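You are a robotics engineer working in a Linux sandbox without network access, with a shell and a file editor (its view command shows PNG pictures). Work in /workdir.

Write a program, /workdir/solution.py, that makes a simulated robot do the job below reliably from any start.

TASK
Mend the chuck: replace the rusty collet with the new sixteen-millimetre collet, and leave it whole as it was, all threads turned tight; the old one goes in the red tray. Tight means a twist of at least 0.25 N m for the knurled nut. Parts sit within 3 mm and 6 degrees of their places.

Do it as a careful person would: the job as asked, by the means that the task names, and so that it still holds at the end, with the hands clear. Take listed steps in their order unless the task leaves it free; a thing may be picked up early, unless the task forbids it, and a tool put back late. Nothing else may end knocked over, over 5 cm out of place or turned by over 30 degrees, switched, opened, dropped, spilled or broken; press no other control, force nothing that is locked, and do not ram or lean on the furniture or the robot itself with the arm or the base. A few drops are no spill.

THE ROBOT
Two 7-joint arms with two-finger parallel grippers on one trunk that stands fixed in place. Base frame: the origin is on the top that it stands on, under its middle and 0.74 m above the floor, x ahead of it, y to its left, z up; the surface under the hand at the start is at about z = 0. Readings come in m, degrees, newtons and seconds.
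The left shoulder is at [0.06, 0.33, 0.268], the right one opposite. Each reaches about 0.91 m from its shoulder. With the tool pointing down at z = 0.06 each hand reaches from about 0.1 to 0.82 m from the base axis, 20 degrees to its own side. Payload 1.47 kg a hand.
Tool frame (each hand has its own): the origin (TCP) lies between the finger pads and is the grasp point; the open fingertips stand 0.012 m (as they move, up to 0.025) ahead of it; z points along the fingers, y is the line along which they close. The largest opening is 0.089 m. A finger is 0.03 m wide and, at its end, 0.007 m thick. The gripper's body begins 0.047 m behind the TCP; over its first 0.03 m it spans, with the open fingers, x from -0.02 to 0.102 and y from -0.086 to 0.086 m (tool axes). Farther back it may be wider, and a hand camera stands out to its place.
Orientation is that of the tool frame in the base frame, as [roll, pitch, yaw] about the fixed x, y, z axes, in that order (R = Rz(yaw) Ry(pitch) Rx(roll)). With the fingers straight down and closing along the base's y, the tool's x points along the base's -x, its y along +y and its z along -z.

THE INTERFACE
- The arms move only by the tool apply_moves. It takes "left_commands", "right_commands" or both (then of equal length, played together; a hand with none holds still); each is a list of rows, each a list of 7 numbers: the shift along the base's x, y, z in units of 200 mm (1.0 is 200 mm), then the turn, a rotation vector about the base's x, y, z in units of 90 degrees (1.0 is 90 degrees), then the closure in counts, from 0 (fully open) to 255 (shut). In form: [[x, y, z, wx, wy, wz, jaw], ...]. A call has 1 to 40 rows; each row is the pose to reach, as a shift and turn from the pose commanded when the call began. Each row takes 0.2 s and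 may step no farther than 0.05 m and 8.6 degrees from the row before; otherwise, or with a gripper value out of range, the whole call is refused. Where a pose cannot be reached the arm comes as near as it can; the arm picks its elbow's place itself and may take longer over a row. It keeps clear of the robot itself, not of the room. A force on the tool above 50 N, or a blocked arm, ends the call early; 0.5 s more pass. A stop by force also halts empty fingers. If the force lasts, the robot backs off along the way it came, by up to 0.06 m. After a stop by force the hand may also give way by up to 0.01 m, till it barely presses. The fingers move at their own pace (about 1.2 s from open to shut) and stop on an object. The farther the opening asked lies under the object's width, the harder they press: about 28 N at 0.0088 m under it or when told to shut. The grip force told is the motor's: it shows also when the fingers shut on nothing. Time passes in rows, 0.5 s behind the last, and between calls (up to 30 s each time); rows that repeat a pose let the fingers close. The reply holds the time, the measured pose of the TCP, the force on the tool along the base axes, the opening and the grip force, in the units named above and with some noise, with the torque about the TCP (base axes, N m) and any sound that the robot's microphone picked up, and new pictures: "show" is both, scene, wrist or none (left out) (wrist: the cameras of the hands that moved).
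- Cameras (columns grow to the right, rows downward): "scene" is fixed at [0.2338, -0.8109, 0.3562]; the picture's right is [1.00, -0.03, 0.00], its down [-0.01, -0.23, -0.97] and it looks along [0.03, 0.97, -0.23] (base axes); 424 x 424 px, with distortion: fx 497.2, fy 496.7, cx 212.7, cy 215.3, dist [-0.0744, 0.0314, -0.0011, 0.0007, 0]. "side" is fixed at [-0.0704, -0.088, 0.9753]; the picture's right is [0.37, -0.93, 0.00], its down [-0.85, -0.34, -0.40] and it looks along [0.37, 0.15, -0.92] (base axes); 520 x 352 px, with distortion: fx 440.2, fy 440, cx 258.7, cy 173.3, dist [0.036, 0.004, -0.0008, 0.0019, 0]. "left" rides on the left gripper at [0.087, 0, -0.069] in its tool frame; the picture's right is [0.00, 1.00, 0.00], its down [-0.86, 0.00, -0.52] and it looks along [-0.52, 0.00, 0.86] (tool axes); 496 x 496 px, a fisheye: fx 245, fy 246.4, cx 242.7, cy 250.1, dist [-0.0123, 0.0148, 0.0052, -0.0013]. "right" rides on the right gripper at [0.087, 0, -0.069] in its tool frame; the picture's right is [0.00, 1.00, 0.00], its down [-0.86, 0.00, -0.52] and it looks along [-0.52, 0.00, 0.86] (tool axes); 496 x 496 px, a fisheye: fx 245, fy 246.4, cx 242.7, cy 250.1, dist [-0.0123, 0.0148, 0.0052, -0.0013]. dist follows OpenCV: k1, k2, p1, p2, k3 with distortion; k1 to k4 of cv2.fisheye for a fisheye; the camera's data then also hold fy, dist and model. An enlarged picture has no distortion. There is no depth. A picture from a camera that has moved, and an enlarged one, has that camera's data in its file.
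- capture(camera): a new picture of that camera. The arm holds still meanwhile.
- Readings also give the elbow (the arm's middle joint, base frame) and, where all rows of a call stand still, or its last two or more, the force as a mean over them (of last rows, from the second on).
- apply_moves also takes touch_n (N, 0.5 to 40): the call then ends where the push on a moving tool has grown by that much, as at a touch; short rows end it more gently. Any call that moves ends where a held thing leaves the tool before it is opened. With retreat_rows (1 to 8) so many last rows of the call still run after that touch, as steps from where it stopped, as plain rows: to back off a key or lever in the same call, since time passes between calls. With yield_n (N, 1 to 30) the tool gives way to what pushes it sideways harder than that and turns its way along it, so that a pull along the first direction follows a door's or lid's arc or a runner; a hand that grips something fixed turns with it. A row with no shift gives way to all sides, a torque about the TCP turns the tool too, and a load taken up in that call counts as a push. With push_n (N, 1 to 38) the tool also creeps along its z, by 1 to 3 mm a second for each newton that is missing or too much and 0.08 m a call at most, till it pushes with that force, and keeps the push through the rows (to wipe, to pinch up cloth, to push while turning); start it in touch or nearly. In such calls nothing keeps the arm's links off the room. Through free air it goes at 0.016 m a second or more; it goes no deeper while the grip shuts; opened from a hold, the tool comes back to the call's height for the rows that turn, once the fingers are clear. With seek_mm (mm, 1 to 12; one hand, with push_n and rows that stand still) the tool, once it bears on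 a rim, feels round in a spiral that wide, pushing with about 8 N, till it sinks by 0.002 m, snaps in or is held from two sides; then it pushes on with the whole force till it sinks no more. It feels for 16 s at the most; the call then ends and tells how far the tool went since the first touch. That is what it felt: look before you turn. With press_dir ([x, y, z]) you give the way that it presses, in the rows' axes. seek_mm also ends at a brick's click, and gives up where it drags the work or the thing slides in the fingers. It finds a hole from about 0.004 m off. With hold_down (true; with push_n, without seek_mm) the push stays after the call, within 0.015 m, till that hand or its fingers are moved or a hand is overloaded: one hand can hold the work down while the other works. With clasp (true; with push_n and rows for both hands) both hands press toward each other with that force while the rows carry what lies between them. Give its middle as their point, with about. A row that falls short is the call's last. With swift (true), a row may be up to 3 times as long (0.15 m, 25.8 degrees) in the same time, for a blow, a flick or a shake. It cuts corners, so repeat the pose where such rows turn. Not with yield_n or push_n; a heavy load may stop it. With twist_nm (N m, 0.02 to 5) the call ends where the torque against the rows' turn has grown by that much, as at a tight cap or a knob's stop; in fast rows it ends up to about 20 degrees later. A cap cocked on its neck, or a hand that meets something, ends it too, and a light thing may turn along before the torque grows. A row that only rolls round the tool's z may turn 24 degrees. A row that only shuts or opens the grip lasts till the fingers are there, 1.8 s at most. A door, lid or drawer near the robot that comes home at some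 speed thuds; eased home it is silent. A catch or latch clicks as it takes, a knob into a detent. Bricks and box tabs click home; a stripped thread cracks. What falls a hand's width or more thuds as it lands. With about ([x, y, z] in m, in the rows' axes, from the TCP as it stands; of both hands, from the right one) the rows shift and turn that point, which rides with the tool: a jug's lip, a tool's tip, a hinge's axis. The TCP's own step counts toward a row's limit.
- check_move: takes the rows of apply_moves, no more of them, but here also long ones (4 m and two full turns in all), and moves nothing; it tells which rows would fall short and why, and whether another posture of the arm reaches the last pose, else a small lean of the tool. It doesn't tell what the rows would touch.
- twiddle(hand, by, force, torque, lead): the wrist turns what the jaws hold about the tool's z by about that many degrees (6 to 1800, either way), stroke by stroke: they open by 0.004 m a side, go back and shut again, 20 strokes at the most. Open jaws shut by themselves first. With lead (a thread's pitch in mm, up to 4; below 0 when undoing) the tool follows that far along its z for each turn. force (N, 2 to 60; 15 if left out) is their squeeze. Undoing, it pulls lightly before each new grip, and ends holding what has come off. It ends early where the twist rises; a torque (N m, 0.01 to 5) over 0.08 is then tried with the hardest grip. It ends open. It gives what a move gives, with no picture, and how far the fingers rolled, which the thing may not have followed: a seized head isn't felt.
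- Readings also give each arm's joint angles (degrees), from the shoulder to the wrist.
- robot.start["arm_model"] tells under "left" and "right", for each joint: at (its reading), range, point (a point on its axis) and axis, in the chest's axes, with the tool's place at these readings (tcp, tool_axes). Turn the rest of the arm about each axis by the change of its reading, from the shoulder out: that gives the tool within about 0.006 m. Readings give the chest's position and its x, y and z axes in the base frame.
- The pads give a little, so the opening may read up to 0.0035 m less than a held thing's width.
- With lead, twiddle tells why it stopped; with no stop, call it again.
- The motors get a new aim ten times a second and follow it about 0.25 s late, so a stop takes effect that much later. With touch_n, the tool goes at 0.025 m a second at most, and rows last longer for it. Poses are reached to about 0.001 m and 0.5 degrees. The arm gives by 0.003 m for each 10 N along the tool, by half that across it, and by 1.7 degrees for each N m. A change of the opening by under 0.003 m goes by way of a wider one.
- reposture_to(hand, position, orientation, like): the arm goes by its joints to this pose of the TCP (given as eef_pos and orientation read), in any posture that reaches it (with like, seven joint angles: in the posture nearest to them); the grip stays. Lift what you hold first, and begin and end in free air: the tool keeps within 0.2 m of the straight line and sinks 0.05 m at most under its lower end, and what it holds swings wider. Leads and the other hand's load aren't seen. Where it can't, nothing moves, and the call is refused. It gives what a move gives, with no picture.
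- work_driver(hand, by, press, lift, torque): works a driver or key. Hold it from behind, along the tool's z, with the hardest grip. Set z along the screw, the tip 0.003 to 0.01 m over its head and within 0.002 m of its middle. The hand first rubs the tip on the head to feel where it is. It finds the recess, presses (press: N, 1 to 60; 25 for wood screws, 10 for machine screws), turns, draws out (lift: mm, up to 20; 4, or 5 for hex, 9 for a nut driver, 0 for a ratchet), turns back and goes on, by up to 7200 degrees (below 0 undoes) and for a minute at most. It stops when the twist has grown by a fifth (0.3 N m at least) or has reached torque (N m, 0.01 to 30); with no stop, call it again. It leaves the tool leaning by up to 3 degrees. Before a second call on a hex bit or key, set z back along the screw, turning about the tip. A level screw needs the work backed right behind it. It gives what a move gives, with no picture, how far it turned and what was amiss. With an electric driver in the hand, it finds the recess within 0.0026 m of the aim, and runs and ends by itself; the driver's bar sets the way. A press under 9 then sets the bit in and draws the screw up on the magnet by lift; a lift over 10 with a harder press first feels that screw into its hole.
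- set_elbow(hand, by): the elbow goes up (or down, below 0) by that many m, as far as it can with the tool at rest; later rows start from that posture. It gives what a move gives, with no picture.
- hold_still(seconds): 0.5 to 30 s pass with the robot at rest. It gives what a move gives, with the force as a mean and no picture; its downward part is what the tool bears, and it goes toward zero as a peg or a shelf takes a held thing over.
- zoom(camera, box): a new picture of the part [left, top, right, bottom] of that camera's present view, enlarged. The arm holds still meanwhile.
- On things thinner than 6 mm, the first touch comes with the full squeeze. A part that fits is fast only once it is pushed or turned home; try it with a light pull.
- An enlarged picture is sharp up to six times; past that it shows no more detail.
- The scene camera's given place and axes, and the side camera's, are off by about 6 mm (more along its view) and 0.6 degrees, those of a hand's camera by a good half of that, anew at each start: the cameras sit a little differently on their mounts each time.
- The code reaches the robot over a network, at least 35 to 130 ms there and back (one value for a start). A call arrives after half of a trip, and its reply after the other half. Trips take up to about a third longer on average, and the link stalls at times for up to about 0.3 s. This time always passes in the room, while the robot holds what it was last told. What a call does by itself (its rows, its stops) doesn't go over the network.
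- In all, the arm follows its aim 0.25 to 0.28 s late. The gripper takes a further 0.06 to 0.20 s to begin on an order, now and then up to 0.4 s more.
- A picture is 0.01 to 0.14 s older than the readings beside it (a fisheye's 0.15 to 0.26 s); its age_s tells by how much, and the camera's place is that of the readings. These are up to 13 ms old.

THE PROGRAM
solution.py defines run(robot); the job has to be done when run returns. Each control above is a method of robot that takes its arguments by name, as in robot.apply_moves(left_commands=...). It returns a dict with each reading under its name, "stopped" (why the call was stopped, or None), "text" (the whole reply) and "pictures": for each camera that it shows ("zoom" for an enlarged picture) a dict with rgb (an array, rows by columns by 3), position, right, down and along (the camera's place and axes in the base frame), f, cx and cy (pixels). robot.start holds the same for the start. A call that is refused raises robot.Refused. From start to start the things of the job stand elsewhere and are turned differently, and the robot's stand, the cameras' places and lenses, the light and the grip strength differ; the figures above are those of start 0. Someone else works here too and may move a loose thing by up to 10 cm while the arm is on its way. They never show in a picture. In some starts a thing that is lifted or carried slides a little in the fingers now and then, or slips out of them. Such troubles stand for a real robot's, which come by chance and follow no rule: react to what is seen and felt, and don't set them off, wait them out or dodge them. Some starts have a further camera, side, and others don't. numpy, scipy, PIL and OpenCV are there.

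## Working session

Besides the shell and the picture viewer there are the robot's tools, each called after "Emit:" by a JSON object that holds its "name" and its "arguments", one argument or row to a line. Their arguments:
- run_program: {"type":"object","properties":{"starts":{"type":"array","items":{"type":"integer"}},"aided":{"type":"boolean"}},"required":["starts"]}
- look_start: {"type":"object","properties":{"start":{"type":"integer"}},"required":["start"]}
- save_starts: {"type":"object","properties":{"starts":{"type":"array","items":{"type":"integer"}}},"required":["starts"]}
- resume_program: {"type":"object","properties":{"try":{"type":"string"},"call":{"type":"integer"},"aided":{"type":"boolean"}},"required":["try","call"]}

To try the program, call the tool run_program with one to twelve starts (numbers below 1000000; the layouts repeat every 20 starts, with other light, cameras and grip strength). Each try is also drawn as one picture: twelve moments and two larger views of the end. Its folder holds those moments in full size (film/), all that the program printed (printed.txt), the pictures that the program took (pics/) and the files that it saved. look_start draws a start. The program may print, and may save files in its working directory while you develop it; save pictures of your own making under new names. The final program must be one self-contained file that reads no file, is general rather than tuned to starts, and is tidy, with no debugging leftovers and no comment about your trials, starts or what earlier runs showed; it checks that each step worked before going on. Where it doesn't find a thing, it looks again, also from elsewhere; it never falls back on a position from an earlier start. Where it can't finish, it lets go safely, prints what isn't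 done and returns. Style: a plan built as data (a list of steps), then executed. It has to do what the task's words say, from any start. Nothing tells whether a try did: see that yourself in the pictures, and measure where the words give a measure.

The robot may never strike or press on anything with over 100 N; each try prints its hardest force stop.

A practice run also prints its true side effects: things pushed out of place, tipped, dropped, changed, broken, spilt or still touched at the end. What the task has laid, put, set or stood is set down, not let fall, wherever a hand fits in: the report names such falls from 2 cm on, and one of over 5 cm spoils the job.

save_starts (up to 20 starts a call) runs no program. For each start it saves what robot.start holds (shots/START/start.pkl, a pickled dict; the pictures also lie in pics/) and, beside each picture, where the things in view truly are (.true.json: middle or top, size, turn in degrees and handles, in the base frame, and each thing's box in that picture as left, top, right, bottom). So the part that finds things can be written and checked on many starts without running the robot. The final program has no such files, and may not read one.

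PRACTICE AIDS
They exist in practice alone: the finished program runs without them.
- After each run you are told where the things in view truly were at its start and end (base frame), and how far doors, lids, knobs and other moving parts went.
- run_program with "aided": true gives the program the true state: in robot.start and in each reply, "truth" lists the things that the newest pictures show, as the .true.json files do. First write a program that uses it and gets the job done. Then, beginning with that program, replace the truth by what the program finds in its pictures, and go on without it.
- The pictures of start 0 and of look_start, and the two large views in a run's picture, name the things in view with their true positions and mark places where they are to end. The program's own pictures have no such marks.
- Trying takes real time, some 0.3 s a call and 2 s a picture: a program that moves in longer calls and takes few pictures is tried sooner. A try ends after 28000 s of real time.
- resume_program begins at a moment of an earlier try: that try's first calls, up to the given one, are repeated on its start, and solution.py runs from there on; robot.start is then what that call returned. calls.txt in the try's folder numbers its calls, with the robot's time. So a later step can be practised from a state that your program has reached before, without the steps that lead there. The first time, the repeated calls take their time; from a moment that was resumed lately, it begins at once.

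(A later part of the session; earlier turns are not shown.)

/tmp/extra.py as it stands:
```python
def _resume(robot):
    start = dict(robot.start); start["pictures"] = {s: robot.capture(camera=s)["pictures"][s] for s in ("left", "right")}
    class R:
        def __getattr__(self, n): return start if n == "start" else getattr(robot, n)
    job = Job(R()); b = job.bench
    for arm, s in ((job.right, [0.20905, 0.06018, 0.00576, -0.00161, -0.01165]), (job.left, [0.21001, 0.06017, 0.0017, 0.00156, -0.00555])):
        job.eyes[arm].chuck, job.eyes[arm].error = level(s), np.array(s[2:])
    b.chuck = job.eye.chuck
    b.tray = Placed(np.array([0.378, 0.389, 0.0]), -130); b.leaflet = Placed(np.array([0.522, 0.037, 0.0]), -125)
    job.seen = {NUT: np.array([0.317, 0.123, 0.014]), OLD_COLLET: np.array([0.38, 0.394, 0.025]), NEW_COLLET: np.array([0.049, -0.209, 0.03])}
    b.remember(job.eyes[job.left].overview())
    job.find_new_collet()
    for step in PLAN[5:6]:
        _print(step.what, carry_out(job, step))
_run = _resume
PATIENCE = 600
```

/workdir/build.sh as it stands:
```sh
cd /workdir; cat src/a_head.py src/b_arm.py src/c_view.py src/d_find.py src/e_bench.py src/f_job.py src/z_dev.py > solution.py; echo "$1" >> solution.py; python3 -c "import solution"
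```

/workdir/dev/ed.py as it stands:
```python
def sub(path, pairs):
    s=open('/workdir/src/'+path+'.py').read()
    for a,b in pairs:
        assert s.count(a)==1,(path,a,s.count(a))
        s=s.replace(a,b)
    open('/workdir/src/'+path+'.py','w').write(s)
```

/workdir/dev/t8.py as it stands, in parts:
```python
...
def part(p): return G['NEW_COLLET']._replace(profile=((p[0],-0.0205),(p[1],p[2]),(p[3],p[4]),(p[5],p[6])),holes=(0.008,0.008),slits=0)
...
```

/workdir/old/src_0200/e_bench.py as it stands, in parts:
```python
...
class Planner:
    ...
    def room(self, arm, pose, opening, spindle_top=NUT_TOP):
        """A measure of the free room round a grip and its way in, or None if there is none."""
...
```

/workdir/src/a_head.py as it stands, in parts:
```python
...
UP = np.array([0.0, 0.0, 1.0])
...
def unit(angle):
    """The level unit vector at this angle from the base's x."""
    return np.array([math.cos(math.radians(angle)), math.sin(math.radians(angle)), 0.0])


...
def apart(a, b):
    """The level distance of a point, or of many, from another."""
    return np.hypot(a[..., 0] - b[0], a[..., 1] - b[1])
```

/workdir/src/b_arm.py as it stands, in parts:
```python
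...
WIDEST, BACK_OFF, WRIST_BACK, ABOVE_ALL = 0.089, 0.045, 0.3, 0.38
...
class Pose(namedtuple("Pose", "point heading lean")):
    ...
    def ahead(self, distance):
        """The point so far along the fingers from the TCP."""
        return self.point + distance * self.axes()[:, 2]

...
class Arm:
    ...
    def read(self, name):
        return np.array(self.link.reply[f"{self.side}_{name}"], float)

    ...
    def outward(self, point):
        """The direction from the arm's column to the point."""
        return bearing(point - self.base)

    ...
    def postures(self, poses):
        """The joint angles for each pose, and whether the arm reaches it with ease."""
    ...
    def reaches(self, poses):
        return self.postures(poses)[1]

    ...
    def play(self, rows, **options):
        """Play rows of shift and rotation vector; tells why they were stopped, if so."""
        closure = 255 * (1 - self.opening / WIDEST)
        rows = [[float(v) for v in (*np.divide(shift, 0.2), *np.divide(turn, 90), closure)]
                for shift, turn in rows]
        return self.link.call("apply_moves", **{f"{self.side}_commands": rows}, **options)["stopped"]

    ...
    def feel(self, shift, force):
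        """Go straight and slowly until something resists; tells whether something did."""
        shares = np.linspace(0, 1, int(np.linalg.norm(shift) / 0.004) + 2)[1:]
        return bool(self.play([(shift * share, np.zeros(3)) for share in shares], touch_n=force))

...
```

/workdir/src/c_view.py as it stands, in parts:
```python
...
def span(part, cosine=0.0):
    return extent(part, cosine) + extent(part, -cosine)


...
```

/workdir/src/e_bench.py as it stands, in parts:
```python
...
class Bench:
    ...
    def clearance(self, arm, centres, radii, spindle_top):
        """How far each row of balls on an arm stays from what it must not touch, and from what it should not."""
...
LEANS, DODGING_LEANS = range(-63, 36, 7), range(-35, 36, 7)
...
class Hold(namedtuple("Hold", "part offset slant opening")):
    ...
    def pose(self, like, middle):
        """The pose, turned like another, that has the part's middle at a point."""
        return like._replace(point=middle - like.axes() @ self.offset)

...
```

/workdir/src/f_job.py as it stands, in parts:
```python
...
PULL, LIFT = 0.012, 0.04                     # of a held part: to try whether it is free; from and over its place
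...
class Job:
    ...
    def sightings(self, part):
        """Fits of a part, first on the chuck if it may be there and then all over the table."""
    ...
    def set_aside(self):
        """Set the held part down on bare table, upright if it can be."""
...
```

```bash
cd /workdir && python3 - <<'EOF'
import sys; sys.path.insert(0,'dev')
from ed import sub
sub('b_arm',[('''    def rise(self):
        """Go straight up to over everything on the table."""
        rise = ABOVE_ALL - self.read("eef_pos")[2]
        if rise > 0:
            self.play([(z * UP, np.zeros(3)) for z in np.linspace(0, rise, int(rise / 0.04) + 2)[1:]])
''','''    def way_up(self):
        """Straight up; under the arm's own shoulder, outwards too."""
        point = self.read("eef_pos")
        return UP + 0.3 * (apart(point, self.base) < 0.13) * unit(self.outward(point))

    def rise(self):
        """Go up to over everything on the table."""
        rise, way = ABOVE_ALL - self.read("eef_pos")[2], self.way_up()
        if rise > 0:
            self.play([(z * way, np.zeros(3)) for z in np.linspace(0, rise, int(rise / 0.04) + 2)[1:]])
''')])
sub('e_bench',[('''        slant = slant * ([0, 1, 0] if abs(slant[1]) > 0.7 else [1, 0, 1])
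''','''        diagonal = span(part, 1) / np.hypot(span(part, 1), span(part))
        slant = slant * ([0, 1, 0] if abs(slant[1]) > diagonal else [1, 0, 1])
''')])
sub('f_job',[('''        if self.arm.feel(height * UP, 12):''','''        if self.arm.feel(height * self.arm.way_up(), 12):'''),
('''not arm.feel(PULL * UP, 12):
                self.set_aside()''','''not arm.feel(PULL * arm.way_up(), 12):
                self.set_aside()''')])
EOF
sh build.sh "$(cat /tmp/extra.py)"
```

```text
(no output)
```

Emit:
{"name": "resume_program", "arguments": {
  "try": "059_start148",
  "call": 104,
  "aided": true
}}

```text
start 148: the program ran to its end; ended at 277 s after 57 calls; force stops 0; side effects: none; picture: runs/063_start148/film.png
truly, at the start (base frame, m): sixteen-millimetre collet middle [0.049, -0.209, 0.021], turned 44.0 degrees; knurled nut middle [0.209, 0.06, 0.083], turned -135.0 degrees; rusty collet middle [0.209, 0.06, 0.072], turned -135.0 degrees; red tray top [0.378, 0.389, 0.004], turned -130.0 degrees; collet leaflet middle [0.522, 0.037, 0.133], turned -125.0 degrees; scrap tray middle [0.378, 0.389, 0.016], turned -130.0 degrees; four-millimetre collet middle [0.192, -0.065, 0.029], turned -110.0 degrees; ten-millimetre collet middle [0.173, -0.116, 0.029], turned -93.0 degrees; collet block middle [0.169, -0.114, 0.01], turned -110.0 degrees
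truly, at the end (base frame, m): sixteen-millimetre collet middle [0.208, 0.06, 0.072], turned -156.0 degrees; knurled nut middle [0.317, 0.123, 0.014], turned 23.0 degrees; rusty collet middle [0.38, 0.394, 0.025], turned -63.0 degrees; red tray top [0.379, 0.389, 0.004], turned -130.0 degrees; four-millimetre collet middle [0.192, -0.065, 0.029], turned -110.0 degrees; ten-millimetre collet middle [0.173, -0.116, 0.029], turned -93.0 degrees; collet block middle [0.169, -0.114, 0.01], turned -110.0 degrees; collet leaflet middle [0.522, 0.037, 0.133], turned -125.0 degrees; scrap tray middle [0.379, 0.389, 0.016], turned -130.0 degrees
seat the new collet in the chuck True
```

```bash
cd /workdir && grep -E "move|PRINT|gap|STOP|CRASH|TEXT" runs/063_start148/notes.txt | cut -c1-190
```

```text
187.6 r move right [ 0.0915 -0.218   0.0309] h40 l35 [0.2091 0.0602 0.0715] ax [0. 0. 1.] s 1.00 True
198.9 r PRINT Could not seat the new collet in the chuck: the fingers met something on the way in.
204.9 r move right [ 0.0913 -0.2181  0.0309] h40 l35 [0.2091 0.0602 0.0715] ax [0. 0. 1.] s 1.00 True
216.0 r PRINT Could not seat the new collet in the chuck: the fingers met something on the way in.
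222.0 r move right [ 0.0688 -0.2074  0.0305] h85 l28 [ 0.28   -0.3     0.0143] ax [0.99 0.   0.12] s 1.00 False
235.5 r gap 0.0 22.4 [-0.7 -0.4 -0.8]
235.5 r PRINT Could not seat the new collet in the chuck: the fingers closed to 0.000 m, not on the new collet.
242.0 r move right [ 0.0801 -0.2207  0.0309] h78 l35 [0.2091 0.0602 0.0715] ax [0. 0. 1.] s 1.00 True
255.7 r gap 0.0307 27.8 [ 0.9  0.5 -0.9]
```

```bash
cd /workdir && sh build.sh "PATIENCE=1200; INJECT=0.6; SEED=21; LIMIT=1"
```

```text
(no output)
```

Emit:
{"name": "run_program", "arguments": {
  "starts": [148,159,131,136,137,141,126,153,134,127,130,132],
  "aided": true
}}

```text
start 148: the program ran to its end; ended at 561 s after 327 calls; force stops 0; side effects: none; picture: runs/064_start148/film.png
truly, at the start (base frame, m): sixteen-millimetre collet middle [0.049, -0.209, 0.021], turned 44.0 degrees; knurled nut middle [0.209, 0.06, 0.083], turned -135.0 degrees; rusty collet middle [0.209, 0.06, 0.072], turned -135.0 degrees; red tray top [0.378, 0.389, 0.004], turned -130.0 degrees; collet leaflet middle [0.522, 0.037, 0.133], turned -125.0 degrees; scrap tray middle [0.378, 0.389, 0.016], turned -130.0 degrees; four-millimetre collet middle [0.192, -0.065, 0.029], turned -110.0 degrees; ten-millimetre collet middle [0.173, -0.116, 0.029], turned -93.0 degrees; collet block middle [0.169, -0.114, 0.01], turned -110.0 degrees
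truly, at the end (base frame, m): sixteen-millimetre collet middle [0.081, -0.275, 0.014], turned -71.0 degrees; knurled nut middle [0.341, 0.15, 0.014], turned 6.0 degrees; rusty collet middle [0.379, 0.396, 0.019], turned 145.0 degrees; red tray top [0.379, 0.389, 0.004], turned -130.0 degrees; ten-millimetre collet middle [0.173, -0.116, 0.029], turned -93.0 degrees; four-millimetre collet middle [0.192, -0.065, 0.029], turned -110.0 degrees; collet block middle [0.169, -0.114, 0.01], turned -110.0 degrees; collet leaflet middle [0.522, 0.037, 0.133], turned -125.0 degrees; scrap tray middle [0.379, 0.389, 0.016], turned -130.0 degrees
Not done: seat the new collet in the chuck; put the nut on its thread; turn the nut tight; take the hands clear.

start 159: the program ran to its end; ended at 541 s after 327 calls; force stops 0; side effects: none; picture: runs/064_start159/film.png
truly, at the start (base frame, m): sixteen-millimetre collet middle [0.048, -0.211, 0.021], turned -17.0 degrees; knurled nut middle [0.205, -0.01, 0.083], turned -90.0 degrees; rusty collet middle [0.205, -0.01, 0.072], turned -90.0 degrees; red tray top [0.323, 0.347, 0.004], turned -100.0 degrees; collet leaflet middle [0.499, 0.024, 0.133], turned -76.0 degrees; scrap tray middle [0.323, 0.347, 0.016], turned -100.0 degrees; four-millimetre collet middle [0.273, -0.179, 0.029], turned -76.0 degrees; ten-millimetre collet middle [0.286, -0.232, 0.029], turned -59.0 degrees; collet block middle [0.282, -0.233, 0.01], turned -76.0 degrees
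truly, at the end (base frame, m): sixteen-millimetre collet middle [0.205, -0.01, 0.072], turned -126.0 degrees; knurled nut middle [0.205, -0.01, 0.082], turned -80.0 degrees; rusty collet middle [0.324, 0.351, 0.025], turned -18.0 degrees; red tray top [0.323, 0.347, 0.004], turned -100.0 degrees; four-millimetre collet middle [0.272, -0.179, 0.029], turned -76.0 degrees; collet leaflet middle [0.499, 0.024, 0.133], turned -76.0 degrees; ten-millimetre collet middle [0.286, -0.232, 0.029], turned -59.0 degrees; scrap tray middle [0.323, 0.347, 0.016], turned -100.0 degrees; collet block middle [0.282, -0.233, 0.01], turned -76.0 degrees
The nut is turned tight with 0.47 N m.
The chuck is mended.

start 131: the program ran to its end; ended at 939 s after 815 calls; force stops 3, the hardest at 72 N; side effects: none; picture: runs/064_start131/film.png
truly, at the start (base frame, m): sixteen-millimetre collet middle [0.173, -0.483, 0.021], turned -90.0 degrees; knurled nut middle [0.205, -0.16, 0.083], turned -90.0 degrees; rusty collet middle [0.205, -0.16, 0.072], turned -90.0 degrees; red tray top [0.175, 0.23, 0.004], turned -93.0 degrees; collet leaflet middle [0.471, -0.189, 0.133], turned -85.0 degrees; four-millimetre collet middle [0.301, -0.29, 0.029], turned -106.0 degrees; ten-millimetre collet middle [0.286, -0.342, 0.029], turned -89.0 degrees; collet block middle [0.282, -0.341, 0.01], turned -106.0 degrees; scrap tray middle [0.175, 0.23, 0.016], turned -93.0 degrees
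truly, at the end (base frame, m): sixteen-millimetre collet middle [0.205, -0.16, 0.072], turned 12.0 degrees; knurled nut middle [0.602, 0.025, 0.014], turned 116.0 degrees; rusty collet middle [0.176, 0.23, 0.025], turned 172.0 degrees; red tray top [0.175, 0.23, 0.004], turned -93.0 degrees; collet leaflet middle [0.436, -0.417, 0.161], turned -28.0 degrees; four-millimetre collet middle [0.301, -0.29, 0.029], turned -106.0 degrees; ten-millimetre collet middle [0.286, -0.342, 0.029], turned -91.0 degrees; collet block middle [0.282, -0.341, 0.01], turned -106.0 degrees
Not done: put the nut on its thread; turn the nut tight; take the hands clear.

start 136: the program ran to its end; ended at 530 s after 307 calls; force stops 0; side effects: none; picture: runs/064_start136/film.png
truly, at the start (base frame, m): sixteen-millimetre collet middle [0.242, -0.286, 0.021], turned -70.0 degrees; knurled nut middle [0.205, -0.01, 0.083], turned -90.0 degrees; rusty collet middle [0.205, -0.01, 0.072], turned -90.0 degrees; red tray top [0.256, 0.332, 0.004], turned -101.0 degrees; collet leaflet middle [0.449, 0.229, 0.133], turned -91.0 degrees; scrap tray middle [0.256, 0.332, 0.016], turned -101.0 degrees; ten-millimetre collet middle [0.178, -0.212, 0.029], turned -73.0 degrees; four-millimetre collet middle [0.177, -0.158, 0.029], turned -90.0 degrees; collet block middle [0.174, -0.212, 0.01], turned -90.0 degrees
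truly, at the end (base frame, m): sixteen-millimetre collet middle [0.205, -0.01, 0.072], turned -84.0 degrees; knurled nut middle [0.205, -0.01, 0.082], turned 29.0 degrees; rusty collet middle [0.259, 0.333, 0.019], turned -68.0 degrees; red tray top [0.256, 0.332, 0.004], turned -101.0 degrees; collet leaflet middle [0.449, 0.229, 0.133], turned -91.0 degrees; four-millimetre collet middle [0.177, -0.158, 0.029], turned -90.0 degrees; ten-millimetre collet middle [0.178, -0.212, 0.029], turned -73.0 degrees; scrap tray middle [0.256, 0.332, 0.016], turned -101.0 degrees; collet block middle [0.174, -0.212, 0.01], turned -90.0 degrees
The nut is turned tight with 0.61 N m.
The chuck is mended.

start 137: the program ran to its end; ended at 374 s after 214 calls; force stops 0; side effects: none; picture: runs/064_start137/film.png
truly, at the start (base frame, m): sixteen-millimetre collet middle [0.204, -0.44, 0.021], turned -83.0 degrees; knurled nut middle [0.205, -0.11, 0.083], turned -90.0 degrees; rusty collet middle [0.205, -0.11, 0.072], turned -90.0 degrees; red tray top [0.276, 0.225, 0.004], turned -106.0 degrees; collet leaflet middle [0.502, -0.05, 0.133], turned -86.0 degrees; four-millimetre collet middle [0.188, -0.235, 0.029], turned -88.0 degrees; ten-millimetre collet middle [0.19, -0.289, 0.029], turned -71.0 degrees; scrap tray middle [0.276, 0.225, 0.016], turned -106.0 degrees; collet block middle [0.186, -0.289, 0.01], turned -88.0 degrees
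truly, at the end (base frame, m): sixteen-millimetre collet middle [0.205, -0.11, 0.072], turned 12.0 degrees; knurled nut middle [0.205, -0.11, 0.082], turned -27.0 degrees; rusty collet middle [0.278, 0.229, 0.025], turned -78.0 degrees; red tray top [0.276, 0.225, 0.004], turned -106.0 degrees; collet leaflet middle [0.502, -0.05, 0.133], turned -86.0 degrees; scrap tray middle [0.276, 0.225, 0.016], turned -106.0 degrees; four-millimetre collet middle [0.188, -0.235, 0.029], turned -88.0 degrees; ten-millimetre collet middle [0.19, -0.289, 0.029], turned -71.0 degrees
The nut is turned tight with 0.42 N m.
The chuck is mended.

start 141: the program ran to its end; ended at 390 s after 216 calls; force stops 0; side effects: none; picture: runs/064_start141/film.png
truly, at the start (base frame, m): sixteen-millimetre collet middle [0.202, -0.197, 0.021], turned 70.0 degrees; knurled nut middle [0.305, -0.16, 0.083], turned -90.0 degrees; rusty collet middle [0.305, -0.16, 0.072], turned -90.0 degrees; red tray top [0.357, 0.234, 0.004], turned -121.0 degrees; collet leaflet middle [0.527, -0.179, 0.133], turned -97.0 degrees; four-millimetre collet middle [0.223, -0.298, 0.029], turned -106.0 degrees; ten-millimetre collet middle [0.208, -0.35, 0.029], turned -89.0 degrees; collet block middle [0.204, -0.349, 0.01], turned -106.0 degrees; scrap tray middle [0.357, 0.234, 0.016], turned -121.0 degrees
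truly, at the end (base frame, m): sixteen-millimetre collet middle [0.305, -0.16, 0.072], turned 140.0 degrees; knurled nut middle [0.305, -0.16, 0.082], turned 53.0 degrees; rusty collet middle [0.35, 0.223, 0.025], turned -63.0 degrees; red tray top [0.357, 0.234, 0.004], turned -121.0 degrees; collet leaflet middle [0.527, -0.179, 0.133], turned -97.0 degrees; scrap tray middle [0.357, 0.234, 0.016], turned -121.0 degrees; four-millimetre collet middle [0.223, -0.298, 0.029], turned -106.0 degrees; ten-millimetre collet middle [0.208, -0.35, 0.029], turned -89.0 degrees
The nut is turned tight with 0.68 N m.
The chuck is mended.

start 126: the program ran to its end; ended at 436 s after 243 calls; force stops 0; side effects: none; picture: runs/064_start126/film.png
truly, at the start (base frame, m): sixteen-millimetre collet middle [0.161, -0.137, 0.021], turned -47.0 degrees; knurled nut middle [0.305, -0.11, 0.083], turned -90.0 degrees; rusty collet middle [0.305, -0.11, 0.072], turned -90.0 degrees; red tray top [0.199, 0.216, 0.004], turned -64.0 degrees; collet leaflet middle [0.534, 0.082, 0.133], turned -75.0 degrees; four-millimetre collet middle [0.366, -0.27, 0.029], turned -60.0 degrees; ten-millimetre collet middle [0.393, -0.317, 0.029], turned -43.0 degrees; collet block middle [0.389, -0.319, 0.01], turned -60.0 degrees; scrap tray middle [0.199, 0.216, 0.016], turned -64.0 degrees
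truly, at the end (base frame, m): sixteen-millimetre collet middle [0.305, -0.109, 0.072], turned -108.0 degrees; knurled nut middle [0.305, -0.11, 0.082], turned 22.0 degrees; rusty collet middle [0.199, 0.217, 0.025], turned -132.0 degrees; red tray top [0.199, 0.216, 0.004], turned -64.0 degrees; four-millimetre collet middle [0.366, -0.27, 0.029], turned -60.0 degrees; ten-millimetre collet middle [0.393, -0.317, 0.029], turned -43.0 degrees; collet leaflet middle [0.537, 0.082, 0.133], turned -76.0 degrees; collet block middle [0.389, -0.319, 0.01], turned -60.0 degrees
The nut is turned tight with 0.65 N m.
The chuck is mended.

start 153: the program ran to its end; ended at 492 s after 283 calls; force stops 0; side effects: none; picture: runs/064_start153/film.png
truly, at the start (base frame, m): sixteen-millimetre collet middle [0.172, -0.171, 0.021], turned 168.0 degrees; knurled nut middle [0.305, -0.16, 0.083], turned -90.0 degrees; rusty collet middle [0.305, -0.16, 0.072], turned -90.0 degrees; red tray top [0.195, 0.098, 0.004], turned -113.0 degrees; ten-millimetre collet middle [0.322, -0.376, 0.029], turned -57.0 degrees; four-millimetre collet middle [0.307, -0.324, 0.029], turned -74.0 degrees; collet block middle [0.318, -0.377, 0.01], turned -74.0 degrees; collet leaflet middle [0.565, -0.079, 0.133], turned -110.0 degrees; scrap tray middle [0.195, 0.098, 0.016], turned -113.0 degrees
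truly, at the end (base frame, m): sixteen-millimetre collet middle [0.306, -0.16, 0.072], turned -178.0 degrees; knurled nut middle [0.305, -0.16, 0.082], turned -135.0 degrees; rusty collet middle [0.192, 0.101, 0.018], turned -18.0 degrees; red tray top [0.195, 0.098, 0.004], turned -113.0 degrees; four-millimetre collet middle [0.307, -0.324, 0.029], turned -74.0 degrees; ten-millimetre collet middle [0.322, -0.376, 0.029], turned -57.0 degrees; collet leaflet middle [0.565, -0.079, 0.133], turned -110.0 degrees; collet block middle [0.318, -0.377, 0.01], turned -74.0 degrees
The nut is turned tight with 0.65 N m.
The chuck is mended.

start 134: the program ran to its end; ended at 329 s after 191 calls; force stops 0; side effects: none; picture: runs/064_start134/film.png
truly, at the start (base frame, m): sixteen-millimetre collet middle [0.235, -0.031, 0.021], turned 66.0 degrees; knurled nut middle [0.279, 0.131, 0.083], turned -135.0 degrees; rusty collet middle [0.279, 0.131, 0.072], turned -135.0 degrees; red tray top [0.499, 0.505, 0.004], turned -129.0 degrees; scrap tray middle [0.499, 0.505, 0.016], turned -129.0 degrees; collet leaflet middle [0.559, 0.127, 0.133], turned -126.0 degrees; four-millimetre collet middle [0.144, 0.157, 0.029], turned -125.0 degrees; ten-millimetre collet middle [0.113, 0.113, 0.029], turned -108.0 degrees; collet block middle [0.109, 0.115, 0.01], turned -125.0 degrees
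truly, at the end (base frame, m): sixteen-millimetre collet middle [0.28, 0.131, 0.072], turned 7.0 degrees; knurled nut middle [0.279, 0.131, 0.082], turned -2.0 degrees; rusty collet middle [0.446, 0.505, 0.025], turned -150.0 degrees; red tray top [0.493, 0.507, 0.004], turned -132.0 degrees; collet leaflet middle [0.559, 0.127, 0.133], turned -126.0 degrees
The nut is turned tight with 0.46 N m.
The chuck is mended.

start 127: the program ran to its end; ended at 355 s after 205 calls; force stops 0; side effects: none; picture: runs/064_start127/film.png
truly, at the start (base frame, m): sixteen-millimetre collet middle [0.26, -0.06, 0.021], turned 82.0 degrees; knurled nut middle [0.255, -0.16, 0.083], turned -90.0 degrees; rusty collet middle [0.255, -0.16, 0.072], turned -90.0 degrees; red tray top [0.221, 0.242, 0.004], turned -54.0 degrees; collet leaflet middle [0.518, -0.013, 0.133], turned -95.0 degrees; four-millimetre collet middle [0.294, -0.299, 0.029], turned -103.0 degrees; ten-millimetre collet middle [0.282, -0.352, 0.029], turned -86.0 degrees; scrap tray middle [0.221, 0.242, 0.016], turned -54.0 degrees; collet block middle [0.279, -0.351, 0.01], turned -103.0 degrees
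truly, at the end (base frame, m): sixteen-millimetre collet middle [0.256, -0.16, 0.072], turned 46.0 degrees; knurled nut middle [0.255, -0.16, 0.082], turned 88.0 degrees; rusty collet middle [0.219, 0.244, 0.019], turned -133.0 degrees; red tray top [0.221, 0.242, 0.004], turned -54.0 degrees; four-millimetre collet middle [0.294, -0.299, 0.029], turned -103.0 degrees; collet leaflet middle [0.518, -0.013, 0.133], turned -95.0 degrees; ten-millimetre collet middle [0.282, -0.352, 0.029], turned -86.0 degrees; collet block middle [0.279, -0.351, 0.01], turned -103.0 degrees; scrap tray middle [0.221, 0.242, 0.016], turned -54.0 degrees
The nut is turned tight with 0.69 N m.
The chuck is mended.

start 130: the program ran to its end; ended at 443 s after 239 calls; force stops 0; side effects: none; picture: runs/064_start130/film.png
truly, at the start (base frame, m): sixteen-millimetre collet middle [0.39, -0.062, 0.021], turned -61.0 degrees; knurled nut middle [0.305, -0.01, 0.083], turned -90.0 degrees; rusty collet middle [0.305, -0.01, 0.072], turned -90.0 degrees; red tray top [0.226, 0.406, 0.004], turned -125.0 degrees; collet leaflet middle [0.547, 0.086, 0.133], turned -89.0 degrees; four-millimetre collet middle [0.332, -0.136, 0.029], turned -104.0 degrees; ten-millimetre collet middle [0.319, -0.189, 0.029], turned -87.0 degrees; collet block middle [0.315, -0.188, 0.01], turned -104.0 degrees; scrap tray middle [0.226, 0.406, 0.016], turned -125.0 degrees
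truly, at the end (base frame, m): sixteen-millimetre collet middle [0.306, -0.01, 0.072], turned -54.0 degrees; knurled nut middle [0.305, -0.01, 0.082], turned 22.0 degrees; rusty collet middle [0.228, 0.412, 0.018], turned 147.0 degrees; red tray top [0.226, 0.406, 0.004], turned -125.0 degrees; four-millimetre collet middle [0.332, -0.136, 0.029], turned -104.0 degrees; ten-millimetre collet middle [0.319, -0.189, 0.029], turned -87.0 degrees; collet block middle [0.315, -0.188, 0.01], turned -104.0 degrees; collet leaflet middle [0.547, 0.086, 0.133], turned -89.0 degrees
The nut is turned tight with 0.53 N m.
The chuck is mended.

start 132: the program ran to its end; ended at 376 s after 216 calls; force stops 0; side effects: none; picture: runs/064_start132/film.png
truly, at the start (base frame, m): sixteen-millimetre collet middle [0.319, -0.191, 0.021], turned -171.0 degrees; knurled nut middle [0.305, -0.11, 0.083], turned -90.0 degrees; rusty collet middle [0.305, -0.11, 0.072], turned -90.0 degrees; red tray top [0.166, 0.142, 0.004], turned -63.0 degrees; four-millimetre collet middle [0.387, -0.266, 0.029], turned -95.0 degrees; ten-millimetre collet middle [0.383, -0.32, 0.029], turned -78.0 degrees; collet block middle [0.379, -0.32, 0.01], turned -95.0 degrees; collet leaflet middle [0.526, 0.012, 0.133], turned -91.0 degrees; scrap tray middle [0.166, 0.142, 0.016], turned -63.0 degrees
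truly, at the end (base frame, m): sixteen-millimetre collet middle [0.305, -0.11, 0.072], turned -67.0 degrees; knurled nut middle [0.305, -0.11, 0.082], turned 55.0 degrees; rusty collet middle [0.161, 0.143, 0.025], turned -55.0 degrees; red tray top [0.166, 0.142, 0.004], turned -63.0 degrees; four-millimetre collet middle [0.387, -0.266, 0.029], turned -95.0 degrees; ten-millimetre collet middle [0.383, -0.32, 0.029], turned -78.0 degrees; collet block middle [0.379, -0.32, 0.01], turned -95.0 degrees; collet leaflet middle [0.526, 0.012, 0.133], turned -91.0 degrees
The nut is turned tight with 0.80 N m.
The chuck is mended.
```

```bash
cd /workdir && cp old/final_058.py solution.py; grep -E "move|PRINT|STOP|CRASH|TEXT|INJ" runs/064_start131/notes.txt | grep -v "head pan" | cut -c1-175 | awk '$1>200' | head -50; echo ------; grep -E "move|PRINT|STOP|CRASH|TEXT|INJ" runs/064_start148/notes.txt | cut -c1-175 | awk '$1>170' | head -16
```

```text
203.4 r move right [ 0.17   -0.4889  0.0556] h-55 l14 [ 0.2051 -0.1606  0.0715] ax [0. 0. 1.] s 1.00 True
248.2 l move left [ 0.2223 -0.0069  0.0258] h-109 l0 [ 0.204  -0.1619  0.087 ] ax [0. 0. 1.] s 1.00 True
261.5 l PRINT Could not put the nut on its thread: the fingers closed to 0.000 m, not on the nut.
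270.2 l move left [0.2113 0.0467 0.0258] h-107 l0 [ 0.204  -0.1619  0.087 ] ax [0. 0. 1.] s 1.00 True
295.2 l INJECTED drop nut [0.2151 0.002  0.1205] h-99 l0
295.2 l PRINT Could not put the nut on its thread: the left arm was stopped: the held thing left the tool.
303.3 l move left [0.2341 0.0928 0.0301] h-98 l28 [0.46  0.24  0.025] ax [0.71 0.71 0.  ] s 1.00 False
338.5 l move left [0.4688 0.2488 0.0384] h45 l28 [ 0.204  -0.1619  0.087 ] ax [0. 0. 1.] s 1.00 True
359.5 l STOP stopped in row 21 (left hand): the held thing left the tool; the commanded pose is now the measured one
359.5 l TEXT ['heard: thud']
359.5 l PRINT Could not put the nut on its thread: the left arm was stopped: stopped in row 21 (left hand): the held thing left the tool; the commanded pose is now the measure
368.1 l PRINT Could not put the nut on its thread: no hand gets at the nut.
373.1 l PRINT Could not put the nut on its thread: no hand gets at the nut.
381.8 r move right [ 0.7049 -0.2891  0.0411] h107 l21 [0.24  0.    0.025] ax [0.71 0.71 0.  ] s 1.00 False
388.6 r STOP stopped in row 12 (right hand): the force on the tool passed its limit at 50 N (the readings are from after the stop); the commanded pose is now the measured one
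388.6 r PRINT Could not put the nut on its thread: the right arm was stopped: stopped in row 12 (right hand): the force on the tool passed its limit at 50 N (the readings are 
434.2 l PRINT Could not put the nut on its thread: no hand gets at the nut.
476.6 r move left [0.1846 0.2427 0.0374] h24 l35 [ 0.2051 -0.1606  0.087 ] ax [0. 0. 1.] s 1.00 True
484.0 l move left [0.1065 0.1856 0.0339] h-58 l28 [ 0.204  -0.1619  0.087 ] ax [0. 0. 1.] s 1.00 True
488.9 l PRINT Could not put the nut on its thread: the nut is no longer where it was.
539.4 r move left [0.1829 0.2436 0.0374] h19 l35 [ 0.2051 -0.1606  0.087 ] ax [0. 0. 1.] s 1.00 True
546.0 l move left [0.1018 0.1898 0.0339] h-88 l28 [ 0.204  -0.1619  0.087 ] ax [0. 0. 1.] s 1.00 True
553.5 l PRINT Could not put the nut on its thread: the nut is no longer where it was.
600.9 r move left [0.1856 0.2403 0.0374] h24 l35 [ 0.2051 -0.1606  0.087 ] ax [0. 0. 1.] s 1.00 True
607.2 l move left [0.1619 0.2224 0.0339] h375 l35 [0.24  0.    0.025] ax [0.71 0.71 0.  ] s 1.00 False
613.9 l PRINT Could not put the nut on its thread: the nut is no longer where it was.
658.4 r move left [0.1832 0.2436 0.0374] h19 l35 [ 0.2051 -0.1606  0.087 ] ax [0. 0. 1.] s 1.00 True
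664.9 l move left [0.1647 0.2045 0.0326] h-58 l35 [ 0.204  -0.1619  0.087 ] ax [0. 0. 1.] s 1.00 True
671.6 l PRINT Could not put the nut on its thread: the nut is no longer where it was.
719.0 r move right [0.1689 0.2337 0.0446] h-54 l14 [0.14  0.06  0.025] ax [ 0.71 -0.71  0.  ] s 1.00 False
731.8 r PRINT Could not put the nut on its thread: the nut is no longer where it was.
779.0 r PRINT Could not put the nut on its thread: no hand gets at the nut.
817.9 r PRINT Could not put the nut on its thread: no hand gets at the nut.
836.0 r PRINT Could not put the nut on its thread: no hand gets at the nut.
882.0 l move right [ 0.6567 -0.4794  0.0404] h180 l28 [0.3   0.1   0.025] ax [0.71 0.71 0.  ] s 1.00 False
894.8 r STOP stopped in row 8 (right hand): the force on the tool passed its limit at 58 N (the readings are from after the stop); the commanded pose is now the measured one
894.8 r PRINT Could not put the nut on its thread: the right arm was stopped: stopped in row 8 (right hand): the force on the tool passed its limit at 58 N (the readings are f
905.1 r move right [ 0.7046 -0.2925  0.0408] h149 l7 [0.14  0.06  0.025] ax [ 0.71 -0.71  0.  ] s 1.00 False
913.3 r PRINT Could not put the nut on its thread: the nut is no longer where it was.
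929.2 l move right [ 0.3287 -0.3681  0.0403] h256 l0 [0.14  0.1   0.025] ax [ 0.71 -0.71  0.  ] s 1.00 False
937.6 r STOP stopped in row 13 (right hand): the force on the tool passed its limit at 72 N (the readings are from after the stop); the commanded pose is now the measured one
937.6 r PRINT Could not put the nut on its thread: the right arm was stopped: stopped in row 13 (right hand): the force on the tool passed its limit at 72 N (the readings are 
938.8 r PRINT Not done: put the nut on its thread; turn the nut tight; take the hands clear.
------
202.2 r move right [ 0.0524 -0.2018  0.0569] h79 l28 [0.2089 0.0601 0.0715] ax [0. 0. 1.] s 1.00 True
214.6 r PRINT Could not seat the new collet in the chuck: the new collet does not come along: stopped in row 4 (right hand): the force on the tool changed by as much as was as
222.1 r move right [ 0.1206 -0.2502  0.0299] h27 l35 [ 0.28   -0.3     0.0143] ax [0.99 0.   0.12] s 1.00 False
232.5 r TEXT ["right hand out of reach, approached as far as the arm can: row 2 (row 2: the arm would meet the robot's body; short by 0.005 m and 0.0 degrees)"]
233.3 r TEXT ["right hand out of reach, approached as far as the arm can: row 1 (row 1: the arm would meet the robot's body; short by 0.014 m and 0.0 degrees)"]
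233.3 r PRINT Could not seat the new collet in the chuck: the right arm fell short.
239.1 r move right [ 0.1125 -0.2397  0.0299] h49 l35 [ 0.28   -0.3     0.0143] ax [0.99 0.   0.12] s 1.00 False
255.3 r STOP stopped in row 4 (right hand): the held thing left the tool; the commanded pose is now the measured one
255.3 r PRINT Could not seat the new collet in the chuck: the new collet does not come along: stopped in row 4 (right hand): the held thing left the tool; the commanded pose i
261.3 r move right [ 0.1015 -0.2469  0.0299] h55 l35 [ 0.28   -0.3     0.0143] ax [0.99 0.   0.12] s 1.00 False
271.8 r TEXT ["right hand out of reach, approached as far as the arm can: row 5 (row 5: the arm would meet the robot's body; short by 0.005 m and 0.0 degrees)"]
272.6 r TEXT ["right hand out of reach, approached as far as the arm can: row 1 (row 1: the arm would meet the robot's body; short by 0.01 m and 0.0 degrees)"]
272.6 r PRINT Could not seat the new collet in the chuck: the right arm fell short.
278.5 r move right [ 0.1009 -0.2473  0.0299] h56 l35 [ 0.28   -0.3     0.0143] ax [0.99 0.   0.12] s 1.00 False
289.1 r TEXT ["right hand out of reach, approached as far as the arm can: row 5 (row 5: the arm would meet the robot's body; short by 0.006 m and 0.0 degrees)"]
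289.9 r TEXT ["right hand out of reach, approached as far as the arm can: row 1 (row 1: the arm would meet the robot's body; short by 0.011 m and 0.0 degrees)"]
```

View /workdir/runs/064_start131/film.png

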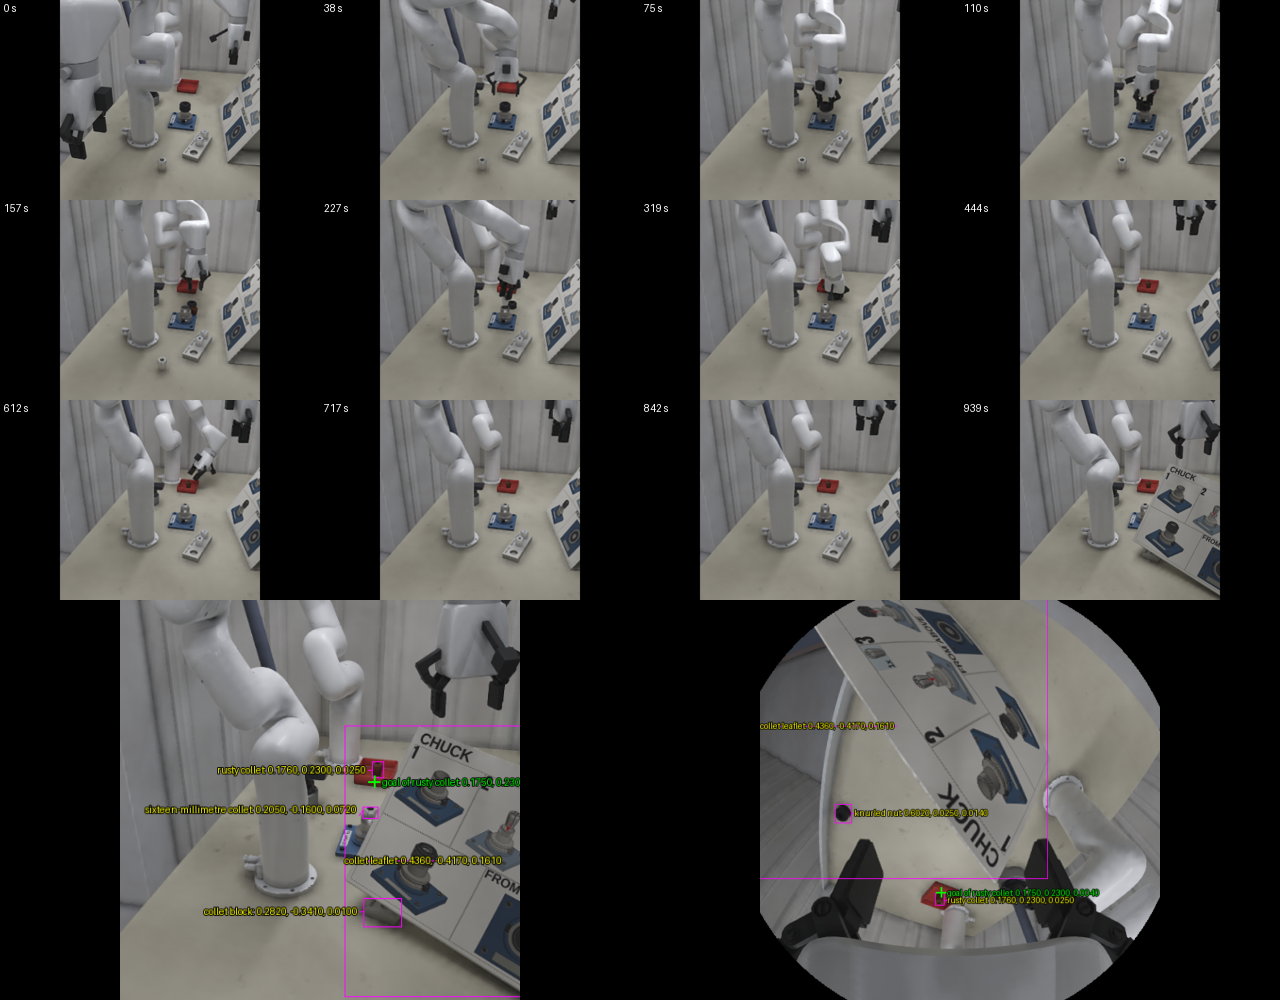

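```bash
cd /workdir && awk '($1>359 && $1<390)' runs/064_start131/notes.txt | grep -E "see|pale|wrong" | cut -c1-170 | awk '{print}' | head -24; awk '($1>381 && $1<392) || ($1>888 && $1<896)' runs/064_start131/joints.txt | cut -c1-150; grep "see nut" runs/064_start131/notes.txt | awk '$1>425 && $1<480' | grep -E " s 0\.(3[5-9]|[4-9])" | cut -c1-150
```

```text
368.1 l see nut [0.3849 0.0035 0.025 ] ax [0.07 1.   0.  ] s 0.20 err [-206.1  -21.5   11. ] tilt 0 [0.3988 0.0152 0.018 ] 0.024
368.1 l wrong kind
368.1 l see nut [0.5935 0.0216 0.0135] ax [0. 0. 1.] s 0.74 err [ 2.5 -3.4 -0.5] tilt 0 [0.59  0.028 0.018] 0.024
373.1 l see nut [0.5935 0.0221 0.0135] ax [0. 0. 1.] s 0.74 err [ 2.5 -2.9 -0.5] tilt 0 [0.5935 0.0216 0.018 ] 0.024
377.9 l see nut [0.5936 0.0219 0.0135] ax [0. 0. 1.] s 0.74 err [ 2.6 -3.1 -0.5] tilt 0 [0.5935 0.0221 0.018 ] 0.024
377.9 l see nut [ 0.1274 -0.4523  0.025 ] ax [-0.88  0.47  0.  ] s 0.02 err [-463.6 -477.3   11. ] tilt 0 [ 0.148 -0.48   0.018] 0.024
377.9 l pale
377.9 l see nut [ 0.2199 -0.4061  0.025 ] ax [-0.95  0.33  0.  ] s 0.17 err [-371.1 -431.1   11. ] tilt 0 [ 0.222 -0.444  0.018] 0.024
377.9 l pale
377.9 l see nut [ 0.5631 -0.0004  0.025 ] ax [0.8 0.6 0. ] s 0.34 err [-27.9 -25.4  11. ] tilt 0 [ 0.594 -0.026  0.018] 0.024
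377.9 l pale
377.9 l see nut [ 0.0579 -0.4733  0.025 ] ax [-0.62 -0.79  0.  ] s 0.03 err [-533.1 -498.3   11. ] tilt 0 [ 0.076 -0.512  0.018] 0.024
377.9 l pale
377.9 l see nut [0.5771 0.0331 0.025 ] ax [-0.94 -0.34  0.  ] s 0.26 err [-13.9   8.1  11. ] tilt 0 [0.55  0.052 0.018] 0.024
381.8 r see nut [0.58   0.0395 0.025 ] ax [ 0.64 -0.77  0.  ] s 0.34 err [-11.   14.5  11. ] tilt 0 [0.5935 0.0221 0.018 ] 0.024
381.8 r pale
381.8 r see nut [ 0.7057 -0.2918  0.0255] ax [-0.27  0.85 -0.45] s 0.52 err [ 114.7 -316.8   11.5] tilt 0 [ 0.698 -0.3    0.018] 0.024
381.8 r apply [ 0.345 -0.164  0.42 ] [-180.    0.   30.] [ 16 -26  10 110   4  96  -5] [-0.02 -0.34  0.56]
388.6 r apply [ 0.587 -0.208  0.226] [-179.   13.   82.] [ 13  19   6  92 -13  76 -59] [ 0.2  -0.29  0.53]
892.7 r apply [ 0.585 -0.402  0.197] [-180.   21. -129.] [ -4   8 -10 117  26  50  99] [ 0.15 -0.34  0.55]
894.8 r apply [ 0.65  -0.478  0.176] [ 176.   30. -176.] [ -3  16 -13 115  40  27 127] [ 0.19 -0.35  0.54]
426.9 r see nut [ 0.6788 -0.3839  0.0257] ax [ 0.09 -0.99  0.06] s 0.55 err [  76.8 -408.9   11.7] tilt 0 [ 0.69  -0.368  0.018] 0.024
426.9 r see nut [ 0.64   -0.2917  0.025 ] ax [-0.97 -0.22  0.  ] s 0.44 err [  38.  -316.7   11. ] tilt 0 [ 0.616 -0.294  0.018] 0.024
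426.9 r see nut [ 0.6435 -0.6494  0.025 ] ax [0.8 0.6 0. ] s 0.42 err [  41.5 -674.4   11. ] tilt 0 [ 0.638 -0.624  0.018] 0.024
426.9 r see nut [ 0.64   -0.1752  0.0258] ax [ 0.55 -0.82 -0.15] s 0.53 err [  38.  -200.2   11.8] tilt 0 [ 0.65  -0.174  0.018] 0.024
434.2 l see nut [0.6047 0.0225 0.0135] ax [0. 0. 1.] s 0.75 err [ 2.7 -2.5 -0.5] tilt 0 [0.6   0.034 0.018] 0.024
439.8 l see nut [0.6041 0.0223 0.0135] ax [0. 0. 1.] s 0.70 err [ 2.1 -2.7 -0.5] tilt 0 [0.6047 0.0225 0.018 ] 0.024
439.8 l see nut [ 0.3444 -0.2917  0.025 ] ax [-0.97  0.26  0.  ] s 0.41 err [-257.6 -316.7   11. ] tilt 0 [ 0.37  -0.318  0.018] 0.024
443.7 r see nut [0.1751 0.225  0.025 ] ax [0.88 0.47 0.  ] s 0.40 err [-426.9  200.    11. ] tilt 0 [0.168 0.236 0.018] 0.024
450.4 l see nut [0.5944 0.0245 0.025 ] ax [ 0.07 -1.    0.  ] s 0.66 err [-7.6 -0.5 11. ] tilt 0 [0.6047 0.0225 0.018 ] 0.024
456.1 r see nut [ 0.6375 -0.3301  0.025 ] ax [-0.98 -0.17  0.  ] s 0.42 err [  35.5 -355.1   11. ] tilt 0 [ 0.614 -0.332  0.018] 0.024
460.9 l see nut [0.6041 0.0223 0.0135] ax [0. 0. 1.] s 0.72 err [ 2.1 -2.7 -0.5] tilt 0 [0.6047 0.0225 0.018 ] 0.024
465.9 r see nut [0.5956 0.0241 0.0135] ax [0. 0. 1.] s 0.66 err [-6.4 -0.9 -0.5] tilt 0 [0.6047 0.0225 0.018 ] 0.024
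465.9 r see nut [0.5957 0.0241 0.0135] ax [0. 0. 1.] s 0.67 err [-6.3 -0.9 -0.5] tilt 0 [0.592 0.044 0.018] 0.024
472.3 l see nut [0.6044 0.0223 0.0135] ax [0. 0. 1.] s 0.75 err [ 2.4 -2.7 -0.5] tilt 0 [0.6047 0.0225 0.018 ] 0.024
472.3 l see nut [0.6046 0.0224 0.0135] ax [0. 0. 1.] s 0.75 err [ 2.6 -2.6 -0.5] tilt 0 [0.6   0.034 0.018] 0.024
476.6 r see nut [0.1718 0.237  0.025 ] ax [0.91 0.41 0.  ] s 0.49 err [-430.2  212.    11. ] tilt 0 [0.172 0.238 0.018] 0.024
```

```bash
cd /workdir && python3 - <<'EOF'
import sys; sys.path.insert(0,'dev')
from ed import sub
sub('f_job',[('''        """How much room a way through some stations lacks, and how many poses on it strain the arm."""''',
'''        """How much room a way lacks, to firm things and to others, and how many poses on it strain the arm."""'''),
('''        room = np.min(self.bench.clearance(arm, centres, radii, spindle_top))
        return max(0.003 - room, 0), np.count_nonzero(~arm.reaches(way))
''','''        lacks = [max(0.003 - room.min(), 0) for room in self.bench.clearance(arm, centres, radii, spindle_top)]
        return *lacks, np.count_nonzero(~arm.reaches(way))
'''),
('''        best, best_trust = None, 0.0
        for fit in filter(None, self.sightings(part)):
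            trust = fit.score * 0.8 ** sum(apart(fit.middle, point) < 0.03 for point in self.misled[part])
            if fit.score > 0.72 * part.sure and trust > best_trust:
                best, best_trust = fit, trust
            if best_trust > part.sure:
                break
''','''        def trust(fit):
            return fit.score * 0.8 ** sum(apart(fit.middle, point) < 0.03 for point in self.misled[part])

        fits, best = [], None
        for fit in self.sightings(part):
            if fit and fit.score > 0.72 * part.sure:
                fits.append(fit)
                best = max([fit for fit in fits if fit.score > 1.3 * part.sure] or fits, key=trust)
                if trust(best) > part.sure:
                    break
''')])
sub('e_bench',[('''LEANS, DODGING_LEANS = range(-63, 36, 7), range(-35, 36, 7)''','''LEANS = range(-63, 36, 7)'''),
('''product(DODGING_LEANS, asides) if dodge else product(LEANS, [0.0]):''','''product(LEANS, asides if dodge else [0.0]):''')])
sub('b_arm',[('''        return self.postures(poses)[1]
''','''        roomy = [apart(pose.ahead(-0.1), self.base) > OFF_COLUMN for pose in poses]
        return self.postures(poses)[1] & roomy
'''),
('''ABOVE_ALL = 0.089, 0.045, 0.3, 0.38
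''','''ABOVE_ALL = 0.089, 0.045, 0.3, 0.38
OFF_COLUMN = 0.157               # the gripper's body comes no nearer to the axis of its own arm's column
''')])
EOF
grep -E "move|PRINT" runs/064_start148/notes.txt | awk '$1>290' | cut -c1-100 | sed 's/Could not seat the new collet in the chuck//' | head -30; awk '$2>255 && $2<262' runs/064_start148/calls.txt; sh build.sh "$(cat /tmp/extra.py)"
```

```text
295.8 r move right [ 0.1012 -0.2471  0.0299] h56 l35 [ 0.28   -0.3     0.0143] ax [0.99 0.   0.12] s
307.8 r PRINT : the right arm fell short.
313.7 r move right [ 0.1012 -0.2476  0.0299] h56 l35 [ 0.28   -0.3     0.0143] ax [0.99 0.   0.12] s
325.4 r PRINT : the right arm fell short.
331.3 r move right [ 0.1008 -0.2471  0.0299] h56 l35 [ 0.28   -0.3     0.0143] ax [0.99 0.   0.12] s
342.7 r PRINT : the right arm fell short.
348.6 r move right [ 0.1011 -0.247   0.0299] h56 l35 [ 0.28   -0.3     0.0143] ax [0.99 0.   0.12] s
360.1 r PRINT : the right arm fell short.
366.1 r move right [ 0.1013 -0.2469  0.0299] h56 l35 [ 0.28   -0.3     0.0143] ax [0.99 0.   0.12] s
377.7 r PRINT : the right arm fell short.
383.6 r move right [ 0.1012 -0.2469  0.0299] h56 l35 [ 0.28   -0.3     0.0143] ax [0.99 0.   0.12] s
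394.9 r PRINT : the right arm fell short.
400.8 r move right [ 0.1013 -0.2471  0.0299] h56 l35 [ 0.28   -0.3     0.0143] ax [0.99 0.   0.12] s
412.3 r PRINT : the right arm fell short.
418.2 r move right [ 0.1011 -0.2472  0.0299] h56 l35 [ 0.28   -0.3     0.0143] ax [0.99 0.   0.12] s
429.6 r PRINT : the right arm fell short.
435.6 r move right [ 0.101  -0.2471  0.0299] h56 l35 [ 0.28   -0.3     0.0143] ax [0.99 0.   0.12] s
447.2 r PRINT : the right arm fell short.
453.2 r move right [ 0.1012 -0.2469  0.0299] h56 l35 [ 0.28   -0.3     0.0143] ax [0.99 0.   0.12] s
465.3 r PRINT : the right arm fell short.
471.3 r move right [ 0.1013 -0.247   0.0299] h56 l35 [ 0.28   -0.3     0.0143] ax [0.99 0.   0.12] s
483.6 r PRINT : the right arm fell short.
489.5 r move right [ 0.1009 -0.2468  0.0299] h56 l35 [ 0.28   -0.3     0.0143] ax [0.99 0.   0.12] s
501.6 r PRINT : the right arm fell short.
507.8 r move right [ 0.1019 -0.2472  0.0299] h55 l35 [ 0.28   -0.3     0.0143] ax [0.99 0.   0.12] s
519.6 r PRINT : the right arm fell short.
525.6 r move right [ 0.1009 -0.247   0.0299] h56 l35 [ 0.28   -0.3     0.0143] ax [0.99 0.   0.12] s
537.9 r PRINT : the right arm fell short.
543.8 r move right [ 0.1017 -0.2471  0.0299] h55 l35 [ 0.28   -0.3     0.0143] ax [0.99 0.   0.12] s
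555.9 r PRINT : the right arm fell short.
154 255.3 s apply_moves
155 256.5 s apply_moves
156 257.9 s apply_moves
157 261.3 s apply_moves
158 261.4 s capture
159 261.7 s zoom
```

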